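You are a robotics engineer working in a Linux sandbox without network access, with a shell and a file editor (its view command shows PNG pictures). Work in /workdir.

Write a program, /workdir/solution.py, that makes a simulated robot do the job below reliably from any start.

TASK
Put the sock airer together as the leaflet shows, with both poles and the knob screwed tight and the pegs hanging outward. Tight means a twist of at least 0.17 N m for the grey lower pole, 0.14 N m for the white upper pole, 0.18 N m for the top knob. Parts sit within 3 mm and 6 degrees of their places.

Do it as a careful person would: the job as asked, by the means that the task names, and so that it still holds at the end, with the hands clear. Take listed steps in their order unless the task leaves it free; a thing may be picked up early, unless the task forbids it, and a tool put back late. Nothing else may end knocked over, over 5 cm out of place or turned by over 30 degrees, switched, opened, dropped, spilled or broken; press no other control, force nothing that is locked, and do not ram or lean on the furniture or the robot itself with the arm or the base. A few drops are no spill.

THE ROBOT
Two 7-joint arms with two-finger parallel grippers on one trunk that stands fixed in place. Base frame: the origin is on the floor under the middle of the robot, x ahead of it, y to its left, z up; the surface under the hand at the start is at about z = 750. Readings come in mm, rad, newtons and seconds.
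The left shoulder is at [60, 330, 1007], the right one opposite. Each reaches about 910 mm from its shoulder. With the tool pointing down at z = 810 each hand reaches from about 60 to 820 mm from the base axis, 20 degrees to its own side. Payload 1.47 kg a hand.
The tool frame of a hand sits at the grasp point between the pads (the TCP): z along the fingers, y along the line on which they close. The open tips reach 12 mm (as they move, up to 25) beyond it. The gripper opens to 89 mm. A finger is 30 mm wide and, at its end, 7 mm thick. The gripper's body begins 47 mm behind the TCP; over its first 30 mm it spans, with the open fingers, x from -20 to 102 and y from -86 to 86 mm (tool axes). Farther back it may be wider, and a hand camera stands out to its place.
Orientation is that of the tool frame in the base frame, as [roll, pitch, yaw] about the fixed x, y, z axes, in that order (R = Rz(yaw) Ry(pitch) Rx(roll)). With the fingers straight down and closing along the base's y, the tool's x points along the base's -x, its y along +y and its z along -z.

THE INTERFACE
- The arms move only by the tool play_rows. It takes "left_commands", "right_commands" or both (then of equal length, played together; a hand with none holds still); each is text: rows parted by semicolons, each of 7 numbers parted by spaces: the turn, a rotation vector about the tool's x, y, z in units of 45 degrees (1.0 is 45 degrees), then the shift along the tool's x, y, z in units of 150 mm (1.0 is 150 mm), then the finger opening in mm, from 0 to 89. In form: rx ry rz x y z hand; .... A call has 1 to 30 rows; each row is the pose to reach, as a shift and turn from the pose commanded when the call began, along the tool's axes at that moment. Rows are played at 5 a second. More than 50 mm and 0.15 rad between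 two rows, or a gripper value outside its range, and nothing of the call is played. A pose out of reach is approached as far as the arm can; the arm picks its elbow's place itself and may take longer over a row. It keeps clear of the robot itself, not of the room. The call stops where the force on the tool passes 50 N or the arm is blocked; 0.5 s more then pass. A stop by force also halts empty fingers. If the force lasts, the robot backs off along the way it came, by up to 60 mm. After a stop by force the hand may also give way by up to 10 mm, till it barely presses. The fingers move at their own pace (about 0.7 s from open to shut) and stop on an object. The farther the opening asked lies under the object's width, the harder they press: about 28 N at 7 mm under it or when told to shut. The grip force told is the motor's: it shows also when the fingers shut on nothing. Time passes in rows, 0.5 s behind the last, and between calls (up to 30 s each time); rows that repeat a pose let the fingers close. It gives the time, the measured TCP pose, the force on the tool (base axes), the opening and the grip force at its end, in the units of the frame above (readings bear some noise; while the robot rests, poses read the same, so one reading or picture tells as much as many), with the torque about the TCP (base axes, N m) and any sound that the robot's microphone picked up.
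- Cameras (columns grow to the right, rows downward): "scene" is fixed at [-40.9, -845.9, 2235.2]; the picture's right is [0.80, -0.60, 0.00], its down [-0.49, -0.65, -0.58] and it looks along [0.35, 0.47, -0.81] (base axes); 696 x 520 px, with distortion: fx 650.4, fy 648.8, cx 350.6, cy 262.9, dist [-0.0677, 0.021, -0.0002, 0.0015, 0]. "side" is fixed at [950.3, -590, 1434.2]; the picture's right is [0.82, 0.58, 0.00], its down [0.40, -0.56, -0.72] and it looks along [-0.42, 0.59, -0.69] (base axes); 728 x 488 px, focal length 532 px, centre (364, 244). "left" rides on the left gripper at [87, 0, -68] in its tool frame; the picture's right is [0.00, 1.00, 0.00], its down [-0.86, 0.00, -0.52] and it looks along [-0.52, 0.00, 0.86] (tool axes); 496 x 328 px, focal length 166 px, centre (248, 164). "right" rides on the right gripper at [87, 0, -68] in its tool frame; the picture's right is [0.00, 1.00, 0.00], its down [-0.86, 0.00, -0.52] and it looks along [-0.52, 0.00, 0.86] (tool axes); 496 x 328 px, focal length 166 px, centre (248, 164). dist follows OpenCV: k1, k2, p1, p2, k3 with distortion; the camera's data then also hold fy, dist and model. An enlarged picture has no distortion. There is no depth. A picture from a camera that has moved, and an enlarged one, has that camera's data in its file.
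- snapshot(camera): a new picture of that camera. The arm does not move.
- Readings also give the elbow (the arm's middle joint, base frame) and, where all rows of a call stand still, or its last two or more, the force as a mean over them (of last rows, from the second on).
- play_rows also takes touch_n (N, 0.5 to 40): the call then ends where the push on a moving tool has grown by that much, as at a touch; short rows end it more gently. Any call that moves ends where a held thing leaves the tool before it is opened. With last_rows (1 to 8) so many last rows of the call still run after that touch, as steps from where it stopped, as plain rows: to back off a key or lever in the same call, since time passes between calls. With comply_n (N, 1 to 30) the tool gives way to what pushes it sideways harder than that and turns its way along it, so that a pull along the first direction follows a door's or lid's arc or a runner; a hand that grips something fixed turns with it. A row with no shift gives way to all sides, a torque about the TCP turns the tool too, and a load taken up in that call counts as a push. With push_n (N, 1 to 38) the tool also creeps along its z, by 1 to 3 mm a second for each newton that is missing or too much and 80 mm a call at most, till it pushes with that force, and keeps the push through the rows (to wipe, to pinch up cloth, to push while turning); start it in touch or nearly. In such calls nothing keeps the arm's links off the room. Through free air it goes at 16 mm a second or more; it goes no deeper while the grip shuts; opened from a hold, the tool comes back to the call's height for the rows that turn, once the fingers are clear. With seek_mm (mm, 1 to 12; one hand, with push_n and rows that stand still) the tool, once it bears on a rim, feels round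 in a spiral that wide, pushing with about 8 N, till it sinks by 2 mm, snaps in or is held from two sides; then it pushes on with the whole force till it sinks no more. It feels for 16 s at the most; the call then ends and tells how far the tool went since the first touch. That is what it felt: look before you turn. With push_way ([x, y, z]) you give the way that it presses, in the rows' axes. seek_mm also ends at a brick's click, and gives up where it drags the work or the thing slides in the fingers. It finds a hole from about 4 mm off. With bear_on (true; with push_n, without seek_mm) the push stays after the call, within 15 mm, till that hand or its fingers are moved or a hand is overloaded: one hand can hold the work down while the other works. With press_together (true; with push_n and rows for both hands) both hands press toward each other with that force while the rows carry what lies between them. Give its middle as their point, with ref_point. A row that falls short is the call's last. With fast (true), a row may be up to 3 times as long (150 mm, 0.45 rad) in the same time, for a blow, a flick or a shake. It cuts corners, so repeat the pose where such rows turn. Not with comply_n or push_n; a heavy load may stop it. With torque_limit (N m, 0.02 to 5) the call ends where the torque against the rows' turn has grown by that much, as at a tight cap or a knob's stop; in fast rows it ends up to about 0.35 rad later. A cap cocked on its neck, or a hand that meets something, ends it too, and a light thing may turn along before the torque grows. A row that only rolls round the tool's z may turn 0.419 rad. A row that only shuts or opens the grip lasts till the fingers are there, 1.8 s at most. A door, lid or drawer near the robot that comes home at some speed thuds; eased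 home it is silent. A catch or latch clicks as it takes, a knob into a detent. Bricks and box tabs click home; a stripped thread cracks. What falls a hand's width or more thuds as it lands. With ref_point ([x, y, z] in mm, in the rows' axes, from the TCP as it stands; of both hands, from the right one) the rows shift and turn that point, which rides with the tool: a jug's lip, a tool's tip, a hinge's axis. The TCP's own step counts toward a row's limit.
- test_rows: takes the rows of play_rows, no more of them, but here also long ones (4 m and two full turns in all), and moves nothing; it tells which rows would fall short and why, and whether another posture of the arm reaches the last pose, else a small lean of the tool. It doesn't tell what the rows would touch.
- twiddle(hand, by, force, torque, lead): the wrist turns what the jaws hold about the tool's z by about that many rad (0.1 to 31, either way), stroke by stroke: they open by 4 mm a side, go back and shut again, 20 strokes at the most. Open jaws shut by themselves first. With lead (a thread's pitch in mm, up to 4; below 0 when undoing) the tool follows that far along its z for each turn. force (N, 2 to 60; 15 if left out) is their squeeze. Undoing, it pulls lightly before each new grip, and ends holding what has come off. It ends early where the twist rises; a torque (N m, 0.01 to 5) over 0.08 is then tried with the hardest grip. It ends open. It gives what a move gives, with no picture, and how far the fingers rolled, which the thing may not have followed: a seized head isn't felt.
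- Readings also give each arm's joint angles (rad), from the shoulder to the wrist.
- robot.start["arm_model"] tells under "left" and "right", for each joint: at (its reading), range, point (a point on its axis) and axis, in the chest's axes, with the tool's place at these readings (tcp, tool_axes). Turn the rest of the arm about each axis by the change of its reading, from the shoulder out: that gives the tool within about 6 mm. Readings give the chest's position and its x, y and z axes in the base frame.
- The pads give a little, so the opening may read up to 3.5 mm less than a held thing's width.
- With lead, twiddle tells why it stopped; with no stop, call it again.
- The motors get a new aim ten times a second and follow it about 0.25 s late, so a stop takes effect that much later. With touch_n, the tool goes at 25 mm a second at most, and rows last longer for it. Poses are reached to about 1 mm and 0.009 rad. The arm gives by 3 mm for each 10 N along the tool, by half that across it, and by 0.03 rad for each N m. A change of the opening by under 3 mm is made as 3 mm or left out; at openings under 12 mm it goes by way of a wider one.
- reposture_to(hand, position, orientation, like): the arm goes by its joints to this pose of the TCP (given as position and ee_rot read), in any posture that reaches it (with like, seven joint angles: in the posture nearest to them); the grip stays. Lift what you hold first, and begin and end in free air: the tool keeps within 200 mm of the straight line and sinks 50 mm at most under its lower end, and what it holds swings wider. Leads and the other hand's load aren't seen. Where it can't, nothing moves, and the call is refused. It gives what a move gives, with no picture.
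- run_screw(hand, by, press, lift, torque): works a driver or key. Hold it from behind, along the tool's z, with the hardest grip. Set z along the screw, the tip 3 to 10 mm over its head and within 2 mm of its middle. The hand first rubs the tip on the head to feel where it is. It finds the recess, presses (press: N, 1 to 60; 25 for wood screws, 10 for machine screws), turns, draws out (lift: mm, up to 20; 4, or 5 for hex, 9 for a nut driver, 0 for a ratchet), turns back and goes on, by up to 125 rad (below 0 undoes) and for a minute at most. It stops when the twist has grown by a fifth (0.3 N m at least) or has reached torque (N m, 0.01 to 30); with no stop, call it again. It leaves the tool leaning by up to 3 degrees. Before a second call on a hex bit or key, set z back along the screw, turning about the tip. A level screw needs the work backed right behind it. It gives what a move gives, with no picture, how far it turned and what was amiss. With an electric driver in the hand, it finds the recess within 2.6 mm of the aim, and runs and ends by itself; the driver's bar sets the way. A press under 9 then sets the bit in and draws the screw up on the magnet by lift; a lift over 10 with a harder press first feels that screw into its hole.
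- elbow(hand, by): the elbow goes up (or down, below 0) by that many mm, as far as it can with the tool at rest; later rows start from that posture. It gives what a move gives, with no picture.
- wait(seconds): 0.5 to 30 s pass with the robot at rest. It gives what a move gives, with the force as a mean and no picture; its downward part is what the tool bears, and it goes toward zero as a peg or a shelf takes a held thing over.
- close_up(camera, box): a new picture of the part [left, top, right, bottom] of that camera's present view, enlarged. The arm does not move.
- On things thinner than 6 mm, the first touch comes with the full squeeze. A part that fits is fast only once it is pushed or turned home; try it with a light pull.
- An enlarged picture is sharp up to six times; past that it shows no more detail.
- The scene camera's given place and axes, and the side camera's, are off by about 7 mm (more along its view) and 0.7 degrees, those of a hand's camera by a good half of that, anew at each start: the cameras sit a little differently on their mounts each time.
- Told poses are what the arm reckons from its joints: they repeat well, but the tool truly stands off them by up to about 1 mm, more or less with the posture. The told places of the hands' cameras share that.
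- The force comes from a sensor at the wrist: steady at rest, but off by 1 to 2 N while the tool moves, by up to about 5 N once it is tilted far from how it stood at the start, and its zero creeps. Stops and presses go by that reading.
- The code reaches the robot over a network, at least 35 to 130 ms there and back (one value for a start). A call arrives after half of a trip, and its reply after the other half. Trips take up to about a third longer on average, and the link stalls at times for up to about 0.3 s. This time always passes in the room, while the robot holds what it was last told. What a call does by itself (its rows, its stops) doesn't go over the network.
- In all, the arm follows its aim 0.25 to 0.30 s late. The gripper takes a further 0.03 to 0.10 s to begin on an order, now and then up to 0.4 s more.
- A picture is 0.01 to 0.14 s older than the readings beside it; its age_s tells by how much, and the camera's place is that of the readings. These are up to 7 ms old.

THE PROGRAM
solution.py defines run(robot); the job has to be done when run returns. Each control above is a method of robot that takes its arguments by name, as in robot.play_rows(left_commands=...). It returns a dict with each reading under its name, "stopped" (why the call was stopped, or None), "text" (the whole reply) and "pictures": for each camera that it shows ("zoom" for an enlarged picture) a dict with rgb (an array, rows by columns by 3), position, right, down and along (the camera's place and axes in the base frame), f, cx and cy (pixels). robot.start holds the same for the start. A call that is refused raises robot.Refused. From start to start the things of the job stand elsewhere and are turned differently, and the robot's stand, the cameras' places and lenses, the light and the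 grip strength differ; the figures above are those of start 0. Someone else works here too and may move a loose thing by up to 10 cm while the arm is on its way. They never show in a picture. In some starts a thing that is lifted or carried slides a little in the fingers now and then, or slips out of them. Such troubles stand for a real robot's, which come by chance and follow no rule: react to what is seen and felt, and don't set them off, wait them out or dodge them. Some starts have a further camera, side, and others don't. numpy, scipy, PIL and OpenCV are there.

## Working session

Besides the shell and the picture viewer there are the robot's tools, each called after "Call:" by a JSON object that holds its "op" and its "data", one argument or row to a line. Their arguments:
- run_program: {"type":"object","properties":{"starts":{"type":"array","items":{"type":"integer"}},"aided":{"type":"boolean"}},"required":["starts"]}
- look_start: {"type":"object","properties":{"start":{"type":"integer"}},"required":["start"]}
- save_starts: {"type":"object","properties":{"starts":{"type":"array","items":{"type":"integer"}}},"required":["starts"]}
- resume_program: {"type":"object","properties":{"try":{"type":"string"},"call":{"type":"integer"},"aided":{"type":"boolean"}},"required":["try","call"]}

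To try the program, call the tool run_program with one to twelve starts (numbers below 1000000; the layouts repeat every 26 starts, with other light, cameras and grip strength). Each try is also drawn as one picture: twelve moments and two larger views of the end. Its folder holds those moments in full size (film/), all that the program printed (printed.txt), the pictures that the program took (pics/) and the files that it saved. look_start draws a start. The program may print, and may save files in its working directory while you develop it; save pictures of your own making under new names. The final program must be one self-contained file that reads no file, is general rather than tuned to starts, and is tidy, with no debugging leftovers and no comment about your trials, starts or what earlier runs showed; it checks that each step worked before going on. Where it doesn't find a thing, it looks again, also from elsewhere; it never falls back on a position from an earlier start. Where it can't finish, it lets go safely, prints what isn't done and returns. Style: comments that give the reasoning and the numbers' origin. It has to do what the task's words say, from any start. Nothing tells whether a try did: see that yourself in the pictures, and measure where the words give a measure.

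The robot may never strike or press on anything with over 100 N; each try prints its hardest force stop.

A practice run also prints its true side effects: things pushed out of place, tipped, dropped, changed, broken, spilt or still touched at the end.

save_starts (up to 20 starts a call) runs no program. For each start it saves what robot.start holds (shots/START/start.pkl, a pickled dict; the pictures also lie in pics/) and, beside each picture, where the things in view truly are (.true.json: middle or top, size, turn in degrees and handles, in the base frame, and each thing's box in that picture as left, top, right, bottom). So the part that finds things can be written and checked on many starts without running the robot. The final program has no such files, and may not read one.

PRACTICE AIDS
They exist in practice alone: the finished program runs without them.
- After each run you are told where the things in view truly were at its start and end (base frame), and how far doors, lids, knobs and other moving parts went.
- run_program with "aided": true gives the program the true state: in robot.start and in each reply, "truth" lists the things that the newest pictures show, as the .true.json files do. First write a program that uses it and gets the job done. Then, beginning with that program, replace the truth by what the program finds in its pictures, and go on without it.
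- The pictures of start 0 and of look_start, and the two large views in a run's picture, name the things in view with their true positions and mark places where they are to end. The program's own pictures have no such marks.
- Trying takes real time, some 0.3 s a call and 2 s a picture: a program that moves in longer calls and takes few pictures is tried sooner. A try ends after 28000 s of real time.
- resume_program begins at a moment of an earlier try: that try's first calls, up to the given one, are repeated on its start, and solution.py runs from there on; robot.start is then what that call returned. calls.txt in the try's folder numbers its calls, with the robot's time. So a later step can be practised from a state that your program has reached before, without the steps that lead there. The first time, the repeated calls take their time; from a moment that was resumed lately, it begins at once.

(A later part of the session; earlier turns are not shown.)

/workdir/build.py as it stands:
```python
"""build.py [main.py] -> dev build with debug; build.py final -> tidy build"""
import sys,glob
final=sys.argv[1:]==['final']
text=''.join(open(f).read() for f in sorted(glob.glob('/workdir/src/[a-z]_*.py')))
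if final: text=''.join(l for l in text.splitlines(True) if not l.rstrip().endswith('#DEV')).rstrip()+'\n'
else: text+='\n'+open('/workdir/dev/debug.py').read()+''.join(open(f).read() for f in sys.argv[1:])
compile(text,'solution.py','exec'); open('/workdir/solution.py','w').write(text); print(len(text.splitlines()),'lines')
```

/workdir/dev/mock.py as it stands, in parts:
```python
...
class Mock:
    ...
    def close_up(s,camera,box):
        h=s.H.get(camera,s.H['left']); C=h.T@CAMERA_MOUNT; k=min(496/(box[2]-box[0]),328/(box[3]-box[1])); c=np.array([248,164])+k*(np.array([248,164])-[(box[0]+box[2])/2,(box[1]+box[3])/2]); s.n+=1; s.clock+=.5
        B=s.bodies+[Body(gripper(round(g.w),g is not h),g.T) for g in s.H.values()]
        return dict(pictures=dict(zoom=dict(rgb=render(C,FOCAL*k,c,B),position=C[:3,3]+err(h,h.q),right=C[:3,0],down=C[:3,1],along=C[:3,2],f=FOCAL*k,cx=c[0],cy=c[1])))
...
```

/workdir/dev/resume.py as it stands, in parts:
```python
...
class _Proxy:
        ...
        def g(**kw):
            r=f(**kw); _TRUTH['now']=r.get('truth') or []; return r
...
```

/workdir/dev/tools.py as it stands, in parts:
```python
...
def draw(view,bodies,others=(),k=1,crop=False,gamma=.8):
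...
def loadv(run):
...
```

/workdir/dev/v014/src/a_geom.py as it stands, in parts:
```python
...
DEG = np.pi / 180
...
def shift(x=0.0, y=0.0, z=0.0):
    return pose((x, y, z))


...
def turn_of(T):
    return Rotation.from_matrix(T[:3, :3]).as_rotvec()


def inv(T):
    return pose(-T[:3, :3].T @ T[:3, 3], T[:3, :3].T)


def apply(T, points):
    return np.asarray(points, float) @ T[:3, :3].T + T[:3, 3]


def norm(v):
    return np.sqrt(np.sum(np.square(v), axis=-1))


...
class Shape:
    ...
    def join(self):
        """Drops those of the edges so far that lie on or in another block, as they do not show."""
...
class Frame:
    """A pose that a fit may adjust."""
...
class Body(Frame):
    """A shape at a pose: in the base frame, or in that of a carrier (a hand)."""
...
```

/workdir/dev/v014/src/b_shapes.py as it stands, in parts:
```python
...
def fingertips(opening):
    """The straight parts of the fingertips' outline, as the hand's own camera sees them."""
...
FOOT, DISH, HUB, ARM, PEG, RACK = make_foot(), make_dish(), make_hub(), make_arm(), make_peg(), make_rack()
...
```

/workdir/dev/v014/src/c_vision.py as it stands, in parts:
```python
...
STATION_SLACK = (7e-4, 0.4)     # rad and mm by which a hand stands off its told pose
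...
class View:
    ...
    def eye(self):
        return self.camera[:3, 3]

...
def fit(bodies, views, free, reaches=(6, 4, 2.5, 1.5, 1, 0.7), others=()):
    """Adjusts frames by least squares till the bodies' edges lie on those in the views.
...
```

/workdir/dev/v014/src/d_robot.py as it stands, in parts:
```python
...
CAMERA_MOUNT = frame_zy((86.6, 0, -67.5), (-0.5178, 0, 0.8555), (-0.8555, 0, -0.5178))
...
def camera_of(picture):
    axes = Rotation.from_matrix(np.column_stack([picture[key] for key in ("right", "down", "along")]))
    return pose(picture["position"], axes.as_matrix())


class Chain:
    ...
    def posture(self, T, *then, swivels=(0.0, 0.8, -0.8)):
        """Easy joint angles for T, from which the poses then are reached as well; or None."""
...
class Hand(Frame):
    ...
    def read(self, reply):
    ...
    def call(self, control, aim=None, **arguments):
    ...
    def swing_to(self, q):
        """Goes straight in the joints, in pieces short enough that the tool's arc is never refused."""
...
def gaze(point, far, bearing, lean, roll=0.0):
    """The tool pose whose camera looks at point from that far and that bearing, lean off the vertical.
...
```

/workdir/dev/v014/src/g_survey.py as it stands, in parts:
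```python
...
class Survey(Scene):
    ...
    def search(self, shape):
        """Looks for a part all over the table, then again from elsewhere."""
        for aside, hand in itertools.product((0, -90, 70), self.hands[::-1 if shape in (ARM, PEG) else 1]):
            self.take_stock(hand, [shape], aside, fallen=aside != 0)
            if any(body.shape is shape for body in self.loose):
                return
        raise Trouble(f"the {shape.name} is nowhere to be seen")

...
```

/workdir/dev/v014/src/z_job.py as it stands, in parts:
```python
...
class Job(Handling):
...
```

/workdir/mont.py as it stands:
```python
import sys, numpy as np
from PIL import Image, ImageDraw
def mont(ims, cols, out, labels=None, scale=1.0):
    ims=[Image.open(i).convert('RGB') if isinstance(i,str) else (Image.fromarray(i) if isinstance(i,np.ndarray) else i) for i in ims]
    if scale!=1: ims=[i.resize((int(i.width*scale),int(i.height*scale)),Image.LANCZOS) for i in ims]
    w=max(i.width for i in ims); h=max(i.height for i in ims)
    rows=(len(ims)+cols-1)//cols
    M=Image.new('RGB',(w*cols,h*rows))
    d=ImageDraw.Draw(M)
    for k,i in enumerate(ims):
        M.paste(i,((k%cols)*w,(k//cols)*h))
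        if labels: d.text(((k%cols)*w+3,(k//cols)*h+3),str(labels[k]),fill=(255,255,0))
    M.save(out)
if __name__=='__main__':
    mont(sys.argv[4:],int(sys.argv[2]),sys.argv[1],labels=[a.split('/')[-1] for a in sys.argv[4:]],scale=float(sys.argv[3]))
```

```bash
cd /workdir && cat > dev/cal.py <<'E'
exec(open('/workdir/dev/tools.py').read())
import re,glob
np.set_printoptions(precision=2,suppress=True,linewidth=200)
def show(M): return ' '.join('%s %s'%((inv(CAMERA_MOUNT)@m.T)[:3,3].round(1),turn_of(inv(CAMERA_MOUNT)@m.T)/DEG) for m in M.values())
def load(run):
    V=loadv(run); L=open(f'/workdir/runs/{run}/log.txt').read().split('=== SAVED survey')[0].split('\n')
    P=lambda l:int(re.search(r' p(\d+)\]',l)[1]); p0=P([l for l in L if 'calibrated' in l][0])
    M={s:Frame(CAMERA_MOUNT) for s in('left','right')}; views=[];tips=[];far=[]; foot=[b for b in V[4]().state if b.shape is FOOT][0]
    A=[V[i]() for i in range(p0+18)]; old={v.d['side']:Frame(v.d['mount']) for v in A[p0:]}
    for s in M:
        vs=[v for v in A[4:p0] if v.d['side']==s]
        for v in vs[-3:]:
            v.own,v.station=[],Frame(shift(1e4*(1+len(tips)))); tips.append(Body(fingertips(v.d['w']),v.station.T))
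        views+=vs
    for v in A:
        v.mount=M[v.d['side']]
        if v.own: v.own.append(v.other)
    return V,M,old,views,tips,foot,A[p0:],A[1:4:2]
if __name__=='__main__':
  for run in sys.argv[1:]:
    V,M,old,views,tips,foot,far,first=load(run); print(run,'logged',show(old))
    def cal(reaches,sl=STATION_SLACK):
        S0={v.station:v.station.T for v in views if v.own}
        free={m:(.005,2.5) for m in M.values()}|{foot:(1e-4,1e-4,1e-4,10,10,.3)}|{s:sl for s in S0}
        fit([foot,*tips],views,free,reaches); print('  ',show(M),foot.T[:3,3],'%.2f'%foot.quality,[round(float(fit([foot],[v],{},())),2) for v in views if v.own])
        if os.environ.get('V'):
            for s,T in S0.items(): print('      ',T[:3,3],(s.T-T)[:3,3],turn_of(inv(T)@s.T)/DEG)
            mont.mont([draw(v,[foot],[],gamma=.7) for v in views if v.own][-12:],4,'/workdir/pics/a.png')
        for s,T in S0.items(): s.T=T
        foot.T=shift(*foot.T[:2,3],750)
    cal((10,8,6,4,3,2,1.5,1,1,.7)); cal((6,4,3,2,1.5,1,1,.7)); cal((3,2,1.5,1,1,.7))
E
V=1 python dev/cal.py 014_start113 | head -12;  python dev/cal.py 014_start113 014_start115 014_start112
```

```text
014_start113 logged [1.  3.5 6.9] [0.42 0.05 0.31] [-1.9 -2.1  6.3] [ 0.5  -0.17 -0.04]
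   [1.1 3.4 6.9] [0.41 0.   0.29] [-1.9 -2.2  6.4] [ 0.45 -0.14  0.13] [ 652.49 -147.47  750.14] 0.89 [0.93, 0.37, 0.92, 0.46, 0.88, 0.92, 0.92, 0.9, 0.92, 0.94, 0.53, 0.94, 0.86, 0.87]
       [ 472.41 -150.74  923.27] [0.8  0.49 0.27] [0.02 0.02 0.01]
       [514.86 -85.22 922.2 ] [ 0.07 -0.42 -0.3 ] [-0.02 -0.01 -0.01]
       [ 445.01 -150.33  954.11] [ 0.06  0.18 -0.18] [ 0.01 -0.01 -0.  ]
       [ 473.13 -150.15  922.96] [ 0.48 -0.02  0.91] [-0.    0.05 -0.01]
       [ 515.39 -214.72  921.13] [0.43 0.54 0.63] [ 0.    0.03 -0.  ]
       [ 607.7  -179.66  921.85] [-1.24  0.11 -0.48] [ 0.03 -0.03  0.01]
       [ 590.51 -100.    936.84] [0.09 0.11 0.2 ] [ 0.01 -0.01  0.  ]
       [ 445.34 -150.27  954.22] [-0.7  -1.   -0.43] [-0.05 -0.04  0.01]
   [1.1 3.5 6.9] [ 0.41 -0.01  0.32] [-1.8 -2.2  6.5] [ 0.45 -0.14  0.14] [ 652.57 -147.45  749.93] 0.89 [0.93, 0.4, 0.92, 0.43, 0.87, 0.92, 0.92, 0.9, 0.92, 0.94, 0.53, 0.94, 0.86, 0.87]
       [ 472.41 -150.74  923.27] [0.72 0.41 0.19] [0.02 0.02 0.01]
014_start113 logged [1.  3.5 6.9] [0.42 0.05 0.31] [-1.9 -2.1  6.3] [ 0.5  -0.17 -0.04]
   [1.1 3.4 6.9] [0.41 0.   0.29] [-1.9 -2.2  6.4] [ 0.45 -0.14  0.13] [ 652.49 -147.47  750.14] 0.89 [0.93, 0.37, 0.92, 0.46, 0.88, 0.92, 0.92, 0.9, 0.92, 0.94, 0.53, 0.94, 0.86, 0.87]
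   [1.1 3.5 6.9] [ 0.41 -0.01  0.32] [-1.8 -2.2  6.5] [ 0.45 -0.14  0.14] [ 652.57 -147.45  749.93] 0.89 [0.93, 0.4, 0.92, 0.43, 0.87, 0.92, 0.92, 0.9, 0.92, 0.94, 0.53, 0.94, 0.86, 0.87]
   [1.  3.3 7. ] [0.33 0.06 0.27] [-1.8 -2.2  6.5] [ 0.47 -0.16  0.11] [ 652.47 -147.48  749.95] 0.86 [0.31, 0.92, 0.9, 0.61, 0.88, 0.92, 0.91, 0.9, 0.92, 0.94, 0.53, 0.94, 0.86, 0.74]
014_start115 logged [-1.  -3.  -2.9] [-0.27 -0.5  -0.03] [ 1.8  4.9 -0.6] [-0.12 -0.11 -0.13]
   [-1.  -3.  -2.8] [-0.29 -0.53 -0.07] [ 1.9  4.8 -0.5] [-0.18 -0.11 -0.1 ] [638.5  -12.59 750.3 ] 0.90 [0.93, 0.92, 0.96, 0.93, 0.9, 0.68, 0.94, 0.89, 0.27, 0.95, 0.87, 0.91]
   [-0.9 -3.1 -2.8] [-0.32 -0.56 -0.07] [ 1.7  4.7 -0.5] [-0.2  -0.06 -0.13] [638.44 -12.55 750.22] 0.92 [0.93, 0.92, 0.96, 0.93, 0.9, 0.75, 0.94, 0.88, 0.54, 0.95, 0.87, 0.91]
   [-0.9 -3.1 -2.8] [-0.33 -0.55 -0.06] [ 1.7  4.7 -0.5] [-0.21 -0.03 -0.14] [638.37 -12.61 750.23] 0.92 [0.93, 0.92, 0.96, 0.93, 0.9, 0.69, 0.94, 0.87, 0.69, 0.95, 0.87, 0.9]
014_start112 logged [-0.9  2.4  8.4] [-0.09 -0.06  0.21] [-0.1 -1.5 -6.6] [ 0.31 -0.05 -0.13]
   [-0.9  2.4  8.3] [-0.06 -0.07  0.2 ] [-0.1 -1.5 -6.6] [ 0.31 -0.04 -0.13] [653.08  82.14 749.8 ] 0.96 [0.93, 0.92, 0.95, 0.92, 0.92, 0.83, 0.86, 0.94, 0.94, 0.92]
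   [-0.9  2.5  8.3] [-0.05 -0.06  0.21] [-0.1 -1.5 -6.7] [ 0.35 -0.05 -0.14] [653.12  82.15 749.95] 0.96 [0.93, 0.92, 0.95, 0.92, 0.92, 0.83, 0.86, 0.94, 0.94, 0.92]
   [-0.9  2.5  8.3] [-0.05 -0.06  0.21] [-0.1 -1.5 -6.7] [ 0.35 -0.04 -0.14] [653.12  82.15 749.95] 0.96 [0.93, 0.92, 0.95, 0.92, 0.92, 0.83, 0.86, 0.94, 0.94, 0.92]
```

View /workdir/pics/a.png

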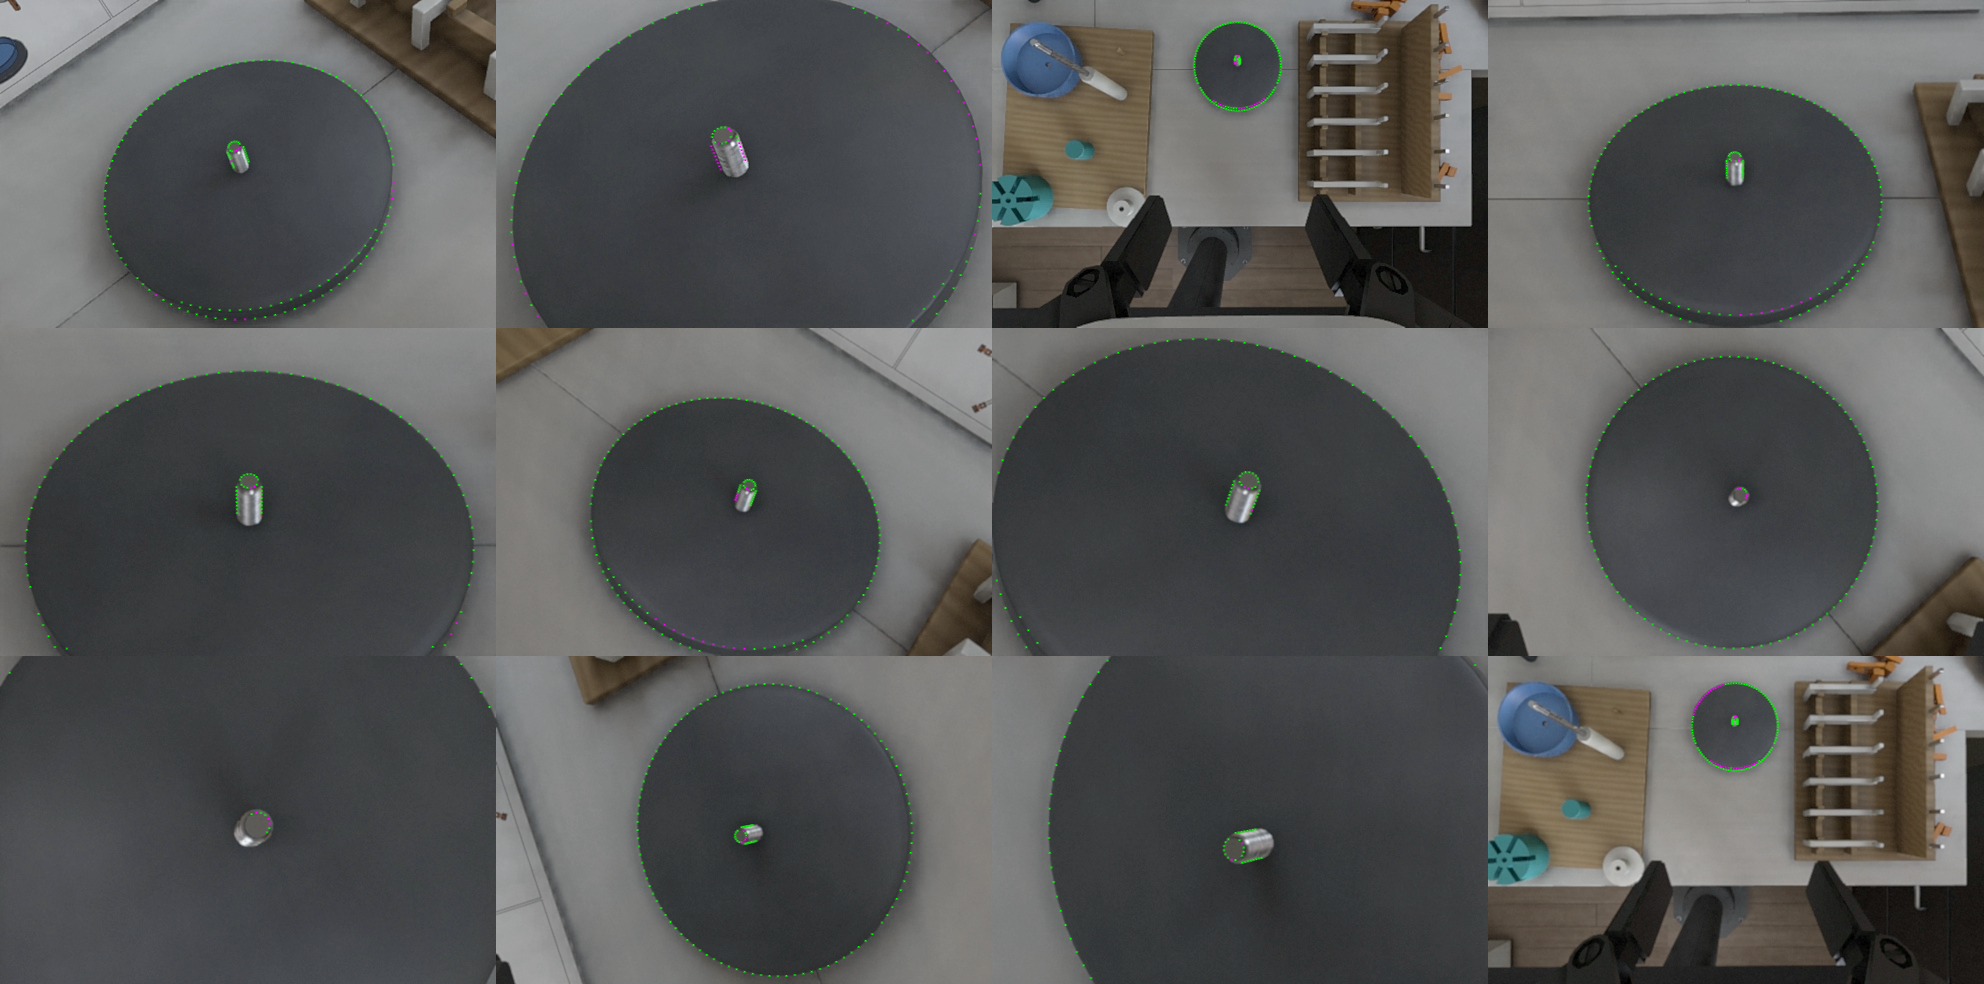

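```bash
cd /workdir && cat > /tmp/c2.py <<'E'
exec(open('/workdir/dev/tools.py').read())
np.set_printoptions(precision=2,suppress=True,linewidth=200)
for run in ('014_start113','014_start115'):
    D=[]
    with open(f'runs/{run}/views.pkl','rb') as f:
        for i in range(42): D.append(pickle.load(f))
    for i,(a,b) in enumerate(zip(D,D[1:])):
        if a['side']==b['side'] and b['call']==a['call']+1:
            E=inv(camera_of(a['pic']))@camera_of(b['pic']); print(run[-3:],i+1,a['side'][0],E[:3,3],turn_of(E)/DEG,a['sid']==b['sid'])
E
python /tmp/c2.py; ./rng 014_start113 14 64 all | cut -c1-110 | head -40; for d in runs/012_start*; do grep -o 'calibrated [0-9]*' $d/log.txt; done | tr '\n' ' '
```

```text
113 1 l [-0.1   0.06 -0.13] [0.01 0.   0.05] True
113 3 r [ 0.1  -0.09  0.04] [-0.01 -0.02  0.01] True
113 5 l [-0.    0.23 -0.19] [0.01 0.03 0.02] True
113 7 l [ 0.24 -0.    0.07] [-0.02  0.   -0.  ] True
113 11 l [0. 0. 0.] [-0.  0. -0.] True
113 13 r [ 0.1  -0.14 -0.01] [-0.  0.  0.] True
113 15 r [0. 0. 0.] [-0.02 -0.01  0.  ] True
113 17 r [-0.12  0.23  0.27] [-0.03 -0.01 -0.01] True
113 19 r [-0.03 -0.09  0.01] [-0.    0.01 -0.01] True
113 23 r [0. 0. 0.] [0. 0. 0.] True
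113 25 l [-0.1  -0.07  0.12] [-0.01  0.01 -0.  ] True
113 26 l [-0.1  -0.02 -0.1 ] [-0.01  0.01 -0.01] True
113 28 l [-0.  -0.2 -0.6] [-0.02 -0.01 -0.02] True
113 29 l [ 0.1 -0.  -0.4] [ 0.02  0.01 -0.  ] True
113 31 l [ 0.1  -0.12 -0.07] [-0.02 -0.02 -0.  ] True
113 32 l [0. 0. 0.] [-0.   -0.01 -0.01] True
113 34 r [ 0.1 -0.   0. ] [ 0.   -0.04 -0.01] True
113 35 r [0.1 0.  0. ] [-0.   -0.01 -0.01] True
113 37 r [-0.1  0.1 -0.4] [0.05 0.02 0.01] True
113 38 r [-0.1  0.   0. ] [ 0.    0.01 -0.  ] True
113 40 r [-0.1  -0.1   0.02] [-0.04 -0.01 -0.  ] True
113 41 r [-0.   -0.07  0.12] [-0.02 -0.01 -0.  ] True
115 1 l [-0.3  -0.06  0.13] [ 0.01  0.02 -0.02] True
115 3 r [ 0.2  -0.06  0.13] [-0.01 -0.    0.02] True
115 5 l [ 0.1   0.1  -0.35] [0.02 0.02 0.02] True
115 7 l [-0.2   0.    0.11] [ 0.   -0.01 -0.01] True
115 11 l [0. 0. 0.] [0. 0. 0.] True
115 13 r [ 0.4  -0.09  0.21] [ 0.   -0.02 -0.02] True
115 15 r [-0.2 -0.  -0.1] [ 0.01 -0.04 -0.04] True
115 17 r [-0.2  -0.05 -0.13] [-0.03  0.    0.01] True
115 21 r [0. 0. 0.] [0. 0. 0.] True
115 23 l [-0.1  -0.27 -0.24] [0.03 0.06 0.02] True
115 24 l [-0.1  0.   0. ] [-0.01  0.01 -0.  ] True
115 26 l [ 0.4  0.  -0.1] [ 0.03 -0.01  0.01] True
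115 27 l [ 0.1  0.1 -0.1] [ 0.01 -0.01 -0.  ] True
115 29 l [ 0.1   0.1  -0.02] [-0.02 -0.01  0.  ] True
115 30 l [ 0.1  -0.1   0.02] [-0.01 -0.01  0.01] True
115 32 r [0.1 0.  0. ] [-0.01 -0.03 -0.03] True
115 33 r [-0.1  -0.02 -0.1 ] [-0.01 -0.01 -0.02] True
115 35 r [ 0.4 -0.1 -0.1] [0.01 0.01 0.02] True
115 36 r [ 0.3 -0.1 -0.2] [ 0.02 -0.01  0.03] True
115 38 r [-0.1  0.   0. ] [-0.01 -0.    0.  ] True
115 39 r [-0.1  -0.1   0.02] [-0.02 -0.02 -0.  ] True
14 p4 <foot [654.4 -150.6 750.5] tilt0.0 yaw0.0 q0.57> <leaflet [809.6 -103.9 750.1] tilt0.0 yaw3.7 q0.53> <bo
15 p4 . r repo [475.4 -403.4 1060.7] e [-0.2 0. -0.1] F [0.7 0.5 -0.8] M [-0.13 0.04 -0.08] w 88.70 0.10
16 p4 . r repo [350.1 -440.1 1079.4] e [0.1 -0.1 -0.6] F [0.2 0. 0.2] M [0.01 0.04 0.] w 88.70 0.10
17 p4 . l repo [510.8 10.6 972.3] e [-0.1 0.1 -0.4] F [0.5 -0.3 0.1] M [0.02 0.06 0.03] w 88.70 0.20
18 p4 . l repo [473.2 -150.3 923.4] e [0.4 0.3 0.2] F [0.4 0. -0.3] M [0. -0.02 0.] w 88.70 0.00
21 p6 . l repo [510.7 -146.3 941.9] e [-0.1 -0.4 -0.] F [0.4 0.1 -0.1] M [-0.02 0. -0.03] w 88.70 0.00
22 p6 . l repo [515.1 -85.4 922.3] e [0.2 0.2 0.4] F [1. 0.1 0.4] M [0.01 0.09 -0.07] w 88.70 0.00
25 p8 . l repo [530.8 -116.7 967.] e [-0.2 0.2 -0.6] F [0.3 -0.3 0.2] M [0.02 0.05 0.02] w 88.70 0.20
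26 p8 . l repo [514.5 -127.5 974.8] e [0.1 -0.3 0.] F [0.7 0. 0.2] M [0. 0.08 0.] w 88.70 0.10
27 p8 . l repo [445.1 -150. 953.9] e [-0.2 0.6 -0.5] F [0.3 -0.2 0.3] M [0.02 0.06 0.02] w 88.70 0.00
29 p9 . l play [445.3 -150.4 954.2] e [0. 0.2 -0.2] F [0.3 -0.2 0.3] M [0.02 0.06 0.02] w 29.60 0.10
31 p10 . l play [445.2 -150.4 954.1] e [-0.1 0.2 -0.3] F [0.3 0. 0.2] M [0. 0.05 0.] w 88.70 0.00
34 p12 . l repo [522.6 237.1 1042.8] e [0.5 0.7 0.1] F [0.1 0.1 0.6] M [-0.03 0.02 0.01] w 88.70 0.10
35 p12 . l repo [349.7 439.8 1079.4] e [-0.3 -0.2 -0.6] F [0.6 0.1 0.2] M [-0.01 0.09 0.] w 88.70 0.20
36 p12 . r repo [401.9 -485.3 1037.3] e [-0.2 -0. -0.3] F [0.7 0.8 -0.5] M [-0.14 0.07 -0.06] w 88.70 0.10
37 p12 . r repo [505.3 -373.7 1016.6] e [0.3 -0.4 -0.1] F [1.4 1. -1.5] M [-0.22 -0.06 -0.24] w 88.70 0.00
38 p12 . r repo [472.8 -150.6 922.8] e [0. 0. -0.4] F [1. -0.4 -1.7] M [0. -0.19 0.05] w 88.70 0.00
41 p14 . r repo [472.7 -150.4 973.2] e [-0.1 0.2 0.5] F [1.3 -0.3 -1.4] M [-0.01 -0.14 0.03] w 88.70 0.00
42 p14 . r repo [465.4 -227.5 963.1] e [0.2 -0.3 -0.2] F [1.1 0.5 -1.6] M [-0.14 -0.11 -0.11] w 88.70 0.10
43 p14 . r repo [433.7 -262.7 944.1] e [-0.2 -0.5 0.2] F [0.7 0.4 -0.8] M [-0.11 0.01 -0.07] w 88.70 0.00
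44 p14 . r repo [409.8 -252.7 931.3] e [-0.4 0.1 -0.4] F [0.2 0.1 -0.5] M [-0.04 0. -0.01] w 88.70 0.00
45 p14 . r repo [417.6 -220.1 941.2] e [0.3 -0. 0.2] F [-0.2 -0.3 -0.4] M [0.05 -0.04 0.01] w 88.70 0.00
46 p14 . r repo [458.1 -198.4 976.] e [-0.2 -0.4 -0.6] F [0.2 -0.8 -0.4] M [0.11 -0.01 0.06] w 88.70 0.00
47 p14 . r repo [515. -215.4 1031.9] e [0.1 0.2 0.] F [0.5 -1. -0.9] M [0.12 -0.07 0.15] w 88.70 0.10
48 p14 . r repo [522.2 -212.3 1023.6] e [0.3 -0.3 0.3] F [0.9 -1.2 -0.7] M [0.1 -0.03 0.22] w 88.70 0.10
49 p14 . r repo [515.2 -215.1 921.] e [0.3 0.5 -0.9] F [0.9 -1.1 -0.9] M [0.12 -0.04 0.18] w 88.70 0.00
52 p16 . r repo [538.6 -189.3 934.] e [0.5 0.6 -0.4] F [0.3 -1.5 -0.9] M [0.19 -0.05 0.15] w 88.70 0.00
53 p16 . r repo [568.1 -181.4 949.2] e [0.4 0.2 0.2] F [0.4 -1.1 -0.4] M [0.14 0.02 0.1] w 88.70 0.00
54 p16 . r repo [607.1 -180.3 971.5] e [-0.1 0.2 -0.5] F [0.2 -0.9 -0.4] M [0.12 0. 0.06] w 88.70 0.10
55 p16 . r repo [607.7 -180.1 921.9] e [0.5 0.5 -0.] F [0. -0.8 -0.4] M [0.11 -0.02 0.06] w 88.70 0.00
58 p18 . r repo [607.5 -179.8 971.9] e [-0.2 0.2 -0.1] F [0. -0.7 -0.4] M [0.11 -0.02 0.04] w 88.70 0.00
59 p18 . r repo [570.5 -83.9 924.8] e [-0.1 -0.3 -0.1] F [0.1 -0.5 -0.3] M [0.07 0. 0.] w 88.70 0.10
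60 p18 . r repo [590.3 -100.1 936.7] e [-0.2 0.1 -0.2] F [0.7 0.9 -0.8] M [-0.18 0.06 -0.08] w 88.70 0.10
63 p20 . r repo [538. -129.5 961.5] e [0.2 -0.6 -0.1] F [0.2 0.4 -0.5] M [-0.08 0. -0.03] w 88.70 0.10
64 p20 . r repo [445.1 -150.6 954.1] e [-0.2 0. -0.3] F [0.4 -0.4 -0.7] M [0.03 0. 0.02] w 88.70 0.10
calibrated 14 calibrated 14 calibrated 16 calibrated 14 calibrated 10 calibrated 14 calibrated 16 calibrated 18 calibrated 14 calibrated 16 calibrated 10 calibrated 12 
```

```bash
cd /workdir && cat > /tmp/c3.py <<'E'
exec(open('/workdir/dev/tools.py').read())
import glob
np.set_printoptions(precision=2,suppress=True,linewidth=200)
def reg(a,b):
    """angular shift (deg) of picture b against a"""
    A,B=(cv2.imdecode(d['jpg'],0).astype('float32') for d in (a,b)); pa,pb=a['pic'],b['pic']; k=pb['f']/pa['f']
    M=np.float32([[k,0,pb['cx']-.5-k*(pa['cx']-.5)],[0,k,pb['cy']-.5-k*(pa['cy']-.5)]])
    W=cv2.warpAffine(A,M,B.shape[::-1],flags=cv2.INTER_CUBIC,borderMode=cv2.BORDER_REPLICATE); B=cv2.GaussianBlur(B,(0,0),.5*k)
    try: _,w=cv2.findTransformECC(W[:220],B[:220],np.eye(2,3,dtype='float32'),cv2.MOTION_TRANSLATION)
    except cv2.error: return np.array([np.nan]*2)
    return w[:,2]/pb['f']/DEG
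P=[];T=[]
for d in sorted(glob.glob('runs/014_start*')):
    with open(f'{d}/views.pkl','rb') as f: D=[pickle.load(f) for i in range(42)]
    G=[[D[0]]]
    for a,b in zip(D,D[1:]):
        if a['side']==b['side'] and b['call']==a['call']+1: G[-1].append(b)
        else: G.append([b])
    p=[norm(reg(*g)) for g in G if len(g)==2 and (g[1]['pic']['f']>1.3*g[0]['pic']['f'] or g[0]['pic']['f']<200)]; t=[(norm(reg(g[0],g[1])),norm(reg(g[0],g[2])-reg(g[0],g[1]))) for g in G if len(g)==3]
    print(d[-3:],np.array(p),'|',*np.array(t))
E
python /tmp/c3.py
```

```text
104 [0.03 0.02 0.01 0.03 0.02 0.07] | [0.02 0.07] [0.02 0.12] [0.04 0.04] [0.07 0.02] [0.05 0.06] [0.06 0.05]
105 [0.02 0.06 0.02 0.02 0.   0.04] | [0.02 0.05] [0.02 0.07] [0.04 0.02] [0.06 0.04] [0.05 0.07] [0.06 0.1 ]
106 [0.04 0.02 0.07 0.03 0.02 0.02 0.04] | [0.08 0.06] [0.   0.08] [0.16 0.07] [0.07 0.1 ] [0.05 0.05] [0.05 0.01]
107 [0.02 0.02 0.04 0.05 0.04 0.06] | [0.03 0.05] [0.02 0.05] [0.02 0.08] [0.05 0.1 ] [0.03 0.04] [0.01 0.1 ]
108 [0.04 0.08 0.01 0.03] | [0.01 0.04] [0.03 0.05] [0.03 0.01] [0.04 0.03] [0.03 0.02] [0.03 0.03]
109 [0.06 0.02 0.01 0.   0.06] | [0.02 0.07] [0.02 0.13] [0.05 0.09] [0.02 0.28] [0.05 0.04] [0.07 0.08]
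110 [0.01 0.   0.01 0.04 0.02 0.04] | [0.02 0.11] [0.06 0.11] [0.04 0.08] [0.05 0.02] [0.06 0.12] [0.04 0.04]
111 [0.01 0.04 0.02 0.04 0.05 0.1  0.01 0.02] | [0.02 0.09] [0.05 0.06] [0.02 0.01] [0.03 0.01] [0.04 0.04] [0.04 0.02]
112 [0.03 0.08 0.03 0.01 0.02 0.04] | [0.02 0.03] [0.03 0.13] [0.06 0.08] [0.04 0.04] [0.04 0.02] [0.04 0.04] [0.04 0.06]
113 [0.25 0.02 0.23 0.21 0.04 0.07 0.04 0.01] | [0.01 0.06] [0.11 0.16] [0.02 0.09] [0.05 0.06] [0.05 0.05] [0.09 0.03]
114 [0.2  0.02 0.04 0.06] | [0.07 0.13] [0.04 0.13] [0.06 0.07] [0.03 0.04] [0.02 0.06] [0.02 0.04]
115 [0.06 0.02 0.03 0.03 0.16 0.18 0.06] | [0.12 0.19] [0.05 0.1 ] [0.08 0.09] [0.02 0.06] [0.08 0.14] [0.05 0.02]
```

```bash
cd /workdir && sed -n 14,22p runs/014_start113/calls.txt | cut -c1-330; cat > dev/x4.py <<'E'
def run(robot):
    S=Job(robot); globals()['_SCENE']=S; h=S.left; h.mount.T=CAMERA_MOUNT; foot=np.array([654.4,-150.6,767.5])
    for roll,bearing,lean in ((0,180,42),(-40,160,35),(0,180,42)):
        T=gaze(foot,260/np.cos(lean*DEG),bearing*DEG,lean*DEG,roll*DEG); q=h.chain.posture(T,swivels=[0.])
        if q is None: print('none'); continue
        h.swing_to(q); V=[]
        for i in range(9):
            if i>4: h.call('wait',h.aim,seconds=.5)
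            p=robot.close_up(camera='left',box=[207,137,289,191])['pictures']['zoom']; V.append((p,_CLOCK[0]))
        g=lambda p:cv2.GaussianBlur(cv2.cvtColor(p['rgb'],cv2.COLOR_RGB2GRAY).astype('float32'),(0,0),1)
        for p,t in V:
            _,w=cv2.findTransformECC(g(V[-1][0]),g(p),np.eye(2,3,dtype='float32'),cv2.MOTION_TRANSLATION)
            pr=lambda p:(lambda c:c[:2]/c[2]/DEG)(apply(inv(camera_of(p)),foot))
            print(t,p['age_s'],(w[:,2]/p['f']/DEG).round(2),'told',(pr(p)-pr(V[-1][0])).round(2))
E
python build.py dev/x4.py
```

```text
14 18.1 s snapshot
15 22.2 s reposture_to
16 23.9 s reposture_to
17 25.2 s reposture_to
18 26.5 s reposture_to
19 26.6 s close_up
20 26.6 s close_up
21 28.0 s reposture_to
22 29.3 s reposture_to
2180 lines
```

Call:
{"op": "resume_program", "data": {
  "try": "014_start113",
  "call": 17,
  "aided": true
}}

```text
start 113: the program ran to its end; ended at 46 s after 44 calls; force stops 0; side effects: none; picture: runs/015_start113/film.png
truly, at the start (base frame, mm): airer foot middle [652.0, -147.0, 767.0], turned -95.0 degrees; drip dish middle [654.0, 180.0, 767.0], turned 87.0 degrees; slotted hub middle [425.0, 215.0, 772.0], turned -26.0 degrees; lock disc middle [408.0, 45.0, 766.0], turned 0.0 degrees; airer arm middle [450.0, -321.0, 781.0], turned -90.0 degrees; hanging peg middle [695.0, -490.0, 764.0], turned -90.0 degrees; airer arm middle [500.0, -321.0, 781.0], turned -90.0 degrees; hanging peg middle [607.0, -486.0, 764.0], turned 180.0 degrees; airer arm middle [550.0, -321.0, 781.0], turned -90.0 degrees; hanging peg middle [453.0, -495.0, 764.0], turned 73.0 degrees; airer arm middle [600.0, -321.0, 781.0], turned -90.0 degrees; hanging peg middle [644.0, -502.0, 764.0], turned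 -157.0 degrees; airer arm middle [650.0, -321.0, 781.0], turned -90.0 degrees; hanging peg middle [750.0, -376.0, 760.0], turned -13.0 degrees; airer arm middle [700.0, -321.0, 781.0], turned -90.0 degrees; hanging peg middle [772.0, -409.0, 756.0], turned -37.0 degrees
truly, at the end (base frame, mm): airer foot middle [652.0, -147.0, 767.0], turned -95.0 degrees; drip dish middle [654.0, 180.0, 767.0], turned 87.0 degrees; slotted hub middle [425.0, 215.0, 772.0], turned -26.0 degrees; lock disc middle [408.0, 45.0, 766.0], turned 0.0 degrees; airer arm middle [450.0, -321.0, 781.0], turned -90.0 degrees; hanging peg middle [695.0, -490.0, 764.0], turned -90.0 degrees; airer arm middle [500.0, -321.0, 781.0], turned -90.0 degrees; hanging peg middle [607.0, -486.0, 764.0], turned 180.0 degrees; airer arm middle [550.0, -321.0, 781.0], turned -90.0 degrees; hanging peg middle [453.0, -495.0, 764.0], turned 73.0 degrees; airer arm middle [600.0, -321.0, 781.0], turned -90.0 degrees; hanging peg middle [644.0, -502.0, 764.0], turned -157.0 degrees; airer arm middle [650.0, -321.0, 781.0], turned -90.0 degrees; hanging peg middle [750.0, -376.0, 760.0], turned -13.0 degrees; airer arm middle [700.0, -321.0, 781.0], turned -90.0 degrees; hanging peg middle [772.0, -409.0, 756.0], turned -37.0 degrees
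26.5 0.093 [0.45 0.36] told [0.15 0.12]
26.5 0.097 [0.22 0.19] told [0.1  0.08]
26.5 0.09 [0.09 0.09] told [ 0.04 -0.  ]
26.5 0.107 [0.08 0.09] told [ 0.01 -0.07]
26.5 0.101 [0.04 0.01] told [ 0.   -0.04]
27.9 0.105 [0. 0.] told [ 0.01 -0.  ]
29.0 0.086 [ 0. -0.] told [0. 0.]
30.1 0.09 [0. 0.] told [ 0. -0.]
31.2 0.095 [-0.  0.] told [0. 0.]
34.1 0.08 [0.01 0.08] told [0.04 0.02]
34.1 0.107 [0.03 0.05] told [0.03 0.01]
34.1 0.11 [0.04 0.01] told [0.01 0.01]
34.1 0.094 [ 0.03 -0.  ] told [0.01 0.  ]
34.1 0.087 [0.02 0.  ] told [-0.    0.01]
35.5 0.102 [-0.   -0.01] told [-0.02  0.  ]
36.6 0.083 [-0. -0.] told [0. 0.]
37.7 0.097 [ 0. -0.] told [0. 0.]
38.8 0.088 [0. 0.] told [0. 0.]
41.7 0.09 [0.05 0.08] told [-0.05  0.05]
41.7 0.107 [-0.03  0.09] told [-0.05  0.02]
41.7 0.1 [-0.06  0.04] told [-0.05 -0.01]
41.7 0.104 [-0.06  0.01] told [-0.04 -0.02]
41.7 0.097 [-0.05 -0.02] told [-0.03 -0.02]
43.0 0.102 [ 0. -0.] told [ 0.   -0.01]
44.1 0.083 [-0.  0.] told [-0.    0.01]
45.2 0.097 [-0.01 -0.  ] told [-0.01 -0.  ]
46.4 0.111 [-0.  0.] told [0. 0.]
```

```bash
cd /workdir && cut -c1-120 runs/015_start113/log.txt; ls runs/015_start113/pics | tail -4; python - <<'E'
exec(open('/workdir/dev/tools.py').read())
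import glob
np.set_printoptions(precision=2,suppress=True,linewidth=200)
F=sorted(glob.glob('runs/015_start113/pics/*zoom*.json')); F=[f for f in F if 'true' not in f]
for f in F[-27:]:
    p=json.load(open(f))
    if 'position' not in p: print(p); break
    T=camera_of(p)@inv(CAMERA_MOUNT); print(f[-16:],T[:3,3])
E
```

```text
[1 26 1 p0]    . l repo  [ 461.1 -150.4  925.6] e [1.2 0.2 0.5] F [0.6 0.2 0. ] M [-0.01  0.02 -0.04] w 88.70 0.10 q [ 1
[2 28 1 p0]    . l wait {'seconds': 0.5} [ 459.4 -150.7  924.5] e [-0.5 -0.1 -0.6] F [ 0.7 -0.3  0.3] M [0.02 0.06 0.05]
[3 29 1 p0]    . l wait {'seconds': 0.5} [ 459.4 -150.7  924.5] e [-0.5 -0.1 -0.6] F [ 0.6 -0.6  0.2] M [0.03 0.05 0.09]
[4 30 1 p0]    . l wait {'seconds': 0.5} [ 459.4 -150.7  924.5] e [-0.5 -0.1 -0.6] F [ 0.5 -0.6  0.3] M [0.03 0.07 0.09]
[5 31 1 p0]    . l wait {'seconds': 0.5} [ 459.4 -150.7  924.5] e [-0.5 -0.1 -0.6] F [ 0.5 -0.3  0.5] M [0.02 0.09 0.05]
[6 33 1 p0]    . l repo  [ 503.2 -149.2  942.1] e [-0.2  0.   0.5] F [0.3 0.5 0.1] M [-0.03  0.02 -0.08] w 88.70 0.10 q 
[7 34 1 p0]    . l repo  [514.4 -85.4 922.8] e [-0.5  0.2  0.4] F [0.2 0.  0.3] M [ 0.02  0.04 -0.02] w 88.70 0.00 q [ 0
[8 36 1 p0]    . l wait {'seconds': 0.5} [514.4 -85.6 922.5] e [-0.5 -0.   0.1] F [0.5 0.2 0.4] M [ 0.01  0.07 -0.07] w 
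[9 37 1 p0]    . l wait {'seconds': 0.5} [514.4 -85.6 922.5] e [-0.5 -0.   0.1] F [0.4 0.4 0.2] M [-0.01  0.03 -0.07] w 
[10 38 1 p0]    . l wait {'seconds': 0.5} [514.4 -85.6 922.5] e [-0.5 -0.   0.1] F [0.2 0.2 0.4] M [ 0.01  0.05 -0.04] w
[11 39 1 p0]    . l wait {'seconds': 0.5} [514.4 -85.6 922.5] e [-0.5 -0.   0.1] F [0.2 0.2 0.1] M [ 0.    0.02 -0.04] w
[12 40 1 p0]    . l repo  [ 503.8 -148.1  942. ] e [ 0.   0.8 -0.2] F [0.8 0.2 0.2] M [ 0.    0.06 -0.05] w 88.70 0.20 q
[13 42 1 p0]    . l repo  [ 460.  -150.5  925.4] e [0.1 0.1 0.3] F [ 0.8 -0.4  0.5] M [0.01 0.08 0.05] w 88.70 0.00 q [ 
[14 43 1 p0]    . l wait {'seconds': 0.5} [ 459.6 -150.6  925.1] e [-0.3 -0.   0. ] F [ 0.6 -0.3  0.3] M [0.01 0.07 0.04
[15 44 1 p0]    . l wait {'seconds': 0.5} [ 459.6 -150.6  925.1] e [-0.3 -0.   0. ] F [ 0.6 -0.2  0.4] M [0.01 0.07 0.03
[16 45 1 p0]    . l wait {'seconds': 0.5} [ 459.6 -150.6  925.1] e [-0.3 -0.   0. ] F [ 0.9 -0.3  0.2] M [0.01 0.06 0.04
[17 46 1 p0]    . l wait {'seconds': 0.5} [ 459.6 -150.6  925.1] e [-0.3 -0.   0. ] F [ 0.8 -0.3  0.1] M [0.01 0.04 0.04
067_zoom.json
067_zoom.png
070_zoom.json
070_zoom.png
cs/024_zoom.json [ 460.16 -151.2   924.44]
cs/025_zoom.json [ 459.88 -151.34  924.34]
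cs/026_zoom.json [ 459.67 -151.24  923.84]
cs/027_zoom.json [ 459.37 -151.1   923.54]
cs/028_zoom.json [ 459.58 -150.97  923.55]
cs/031_zoom.json [ 459.67 -150.81  923.84]
cs/033_zoom.json [ 459.67 -150.9   923.84]
cs/035_zoom.json [ 459.67 -150.9   923.84]
cs/037_zoom.json [ 459.67 -150.9   923.84]
cs/041_zoom.json [514.33 -85.4  921.97]
cs/042_zoom.json [514.31 -85.48 921.86]
cs/043_zoom.json [514.29 -85.58 921.86]
cs/044_zoom.json [514.27 -85.58 921.85]
cs/045_zoom.json [514.27 -85.67 921.85]
cs/047_zoom.json [514.25 -85.77 921.74]
cs/049_zoom.json [514.25 -85.66 921.85]
cs/051_zoom.json [514.25 -85.67 921.84]
cs/053_zoom.json [514.25 -85.67 921.84]
cs/057_zoom.json [ 459.52 -150.84  924.58]
cs/058_zoom.json [ 459.41 -150.91  924.47]
cs/059_zoom.json [ 459.29 -150.98  924.37]
cs/060_zoom.json [ 459.29 -150.95  924.27]
cs/061_zoom.json [ 459.29 -150.94  924.27]
cs/063_zoom.json [ 459.49 -150.8   924.17]
cs/065_zoom.json [ 459.59 -150.8   924.27]
cs/067_zoom.json [ 459.49 -150.82  924.27]
cs/070_zoom.json [ 459.49 -150.8   924.27]
```

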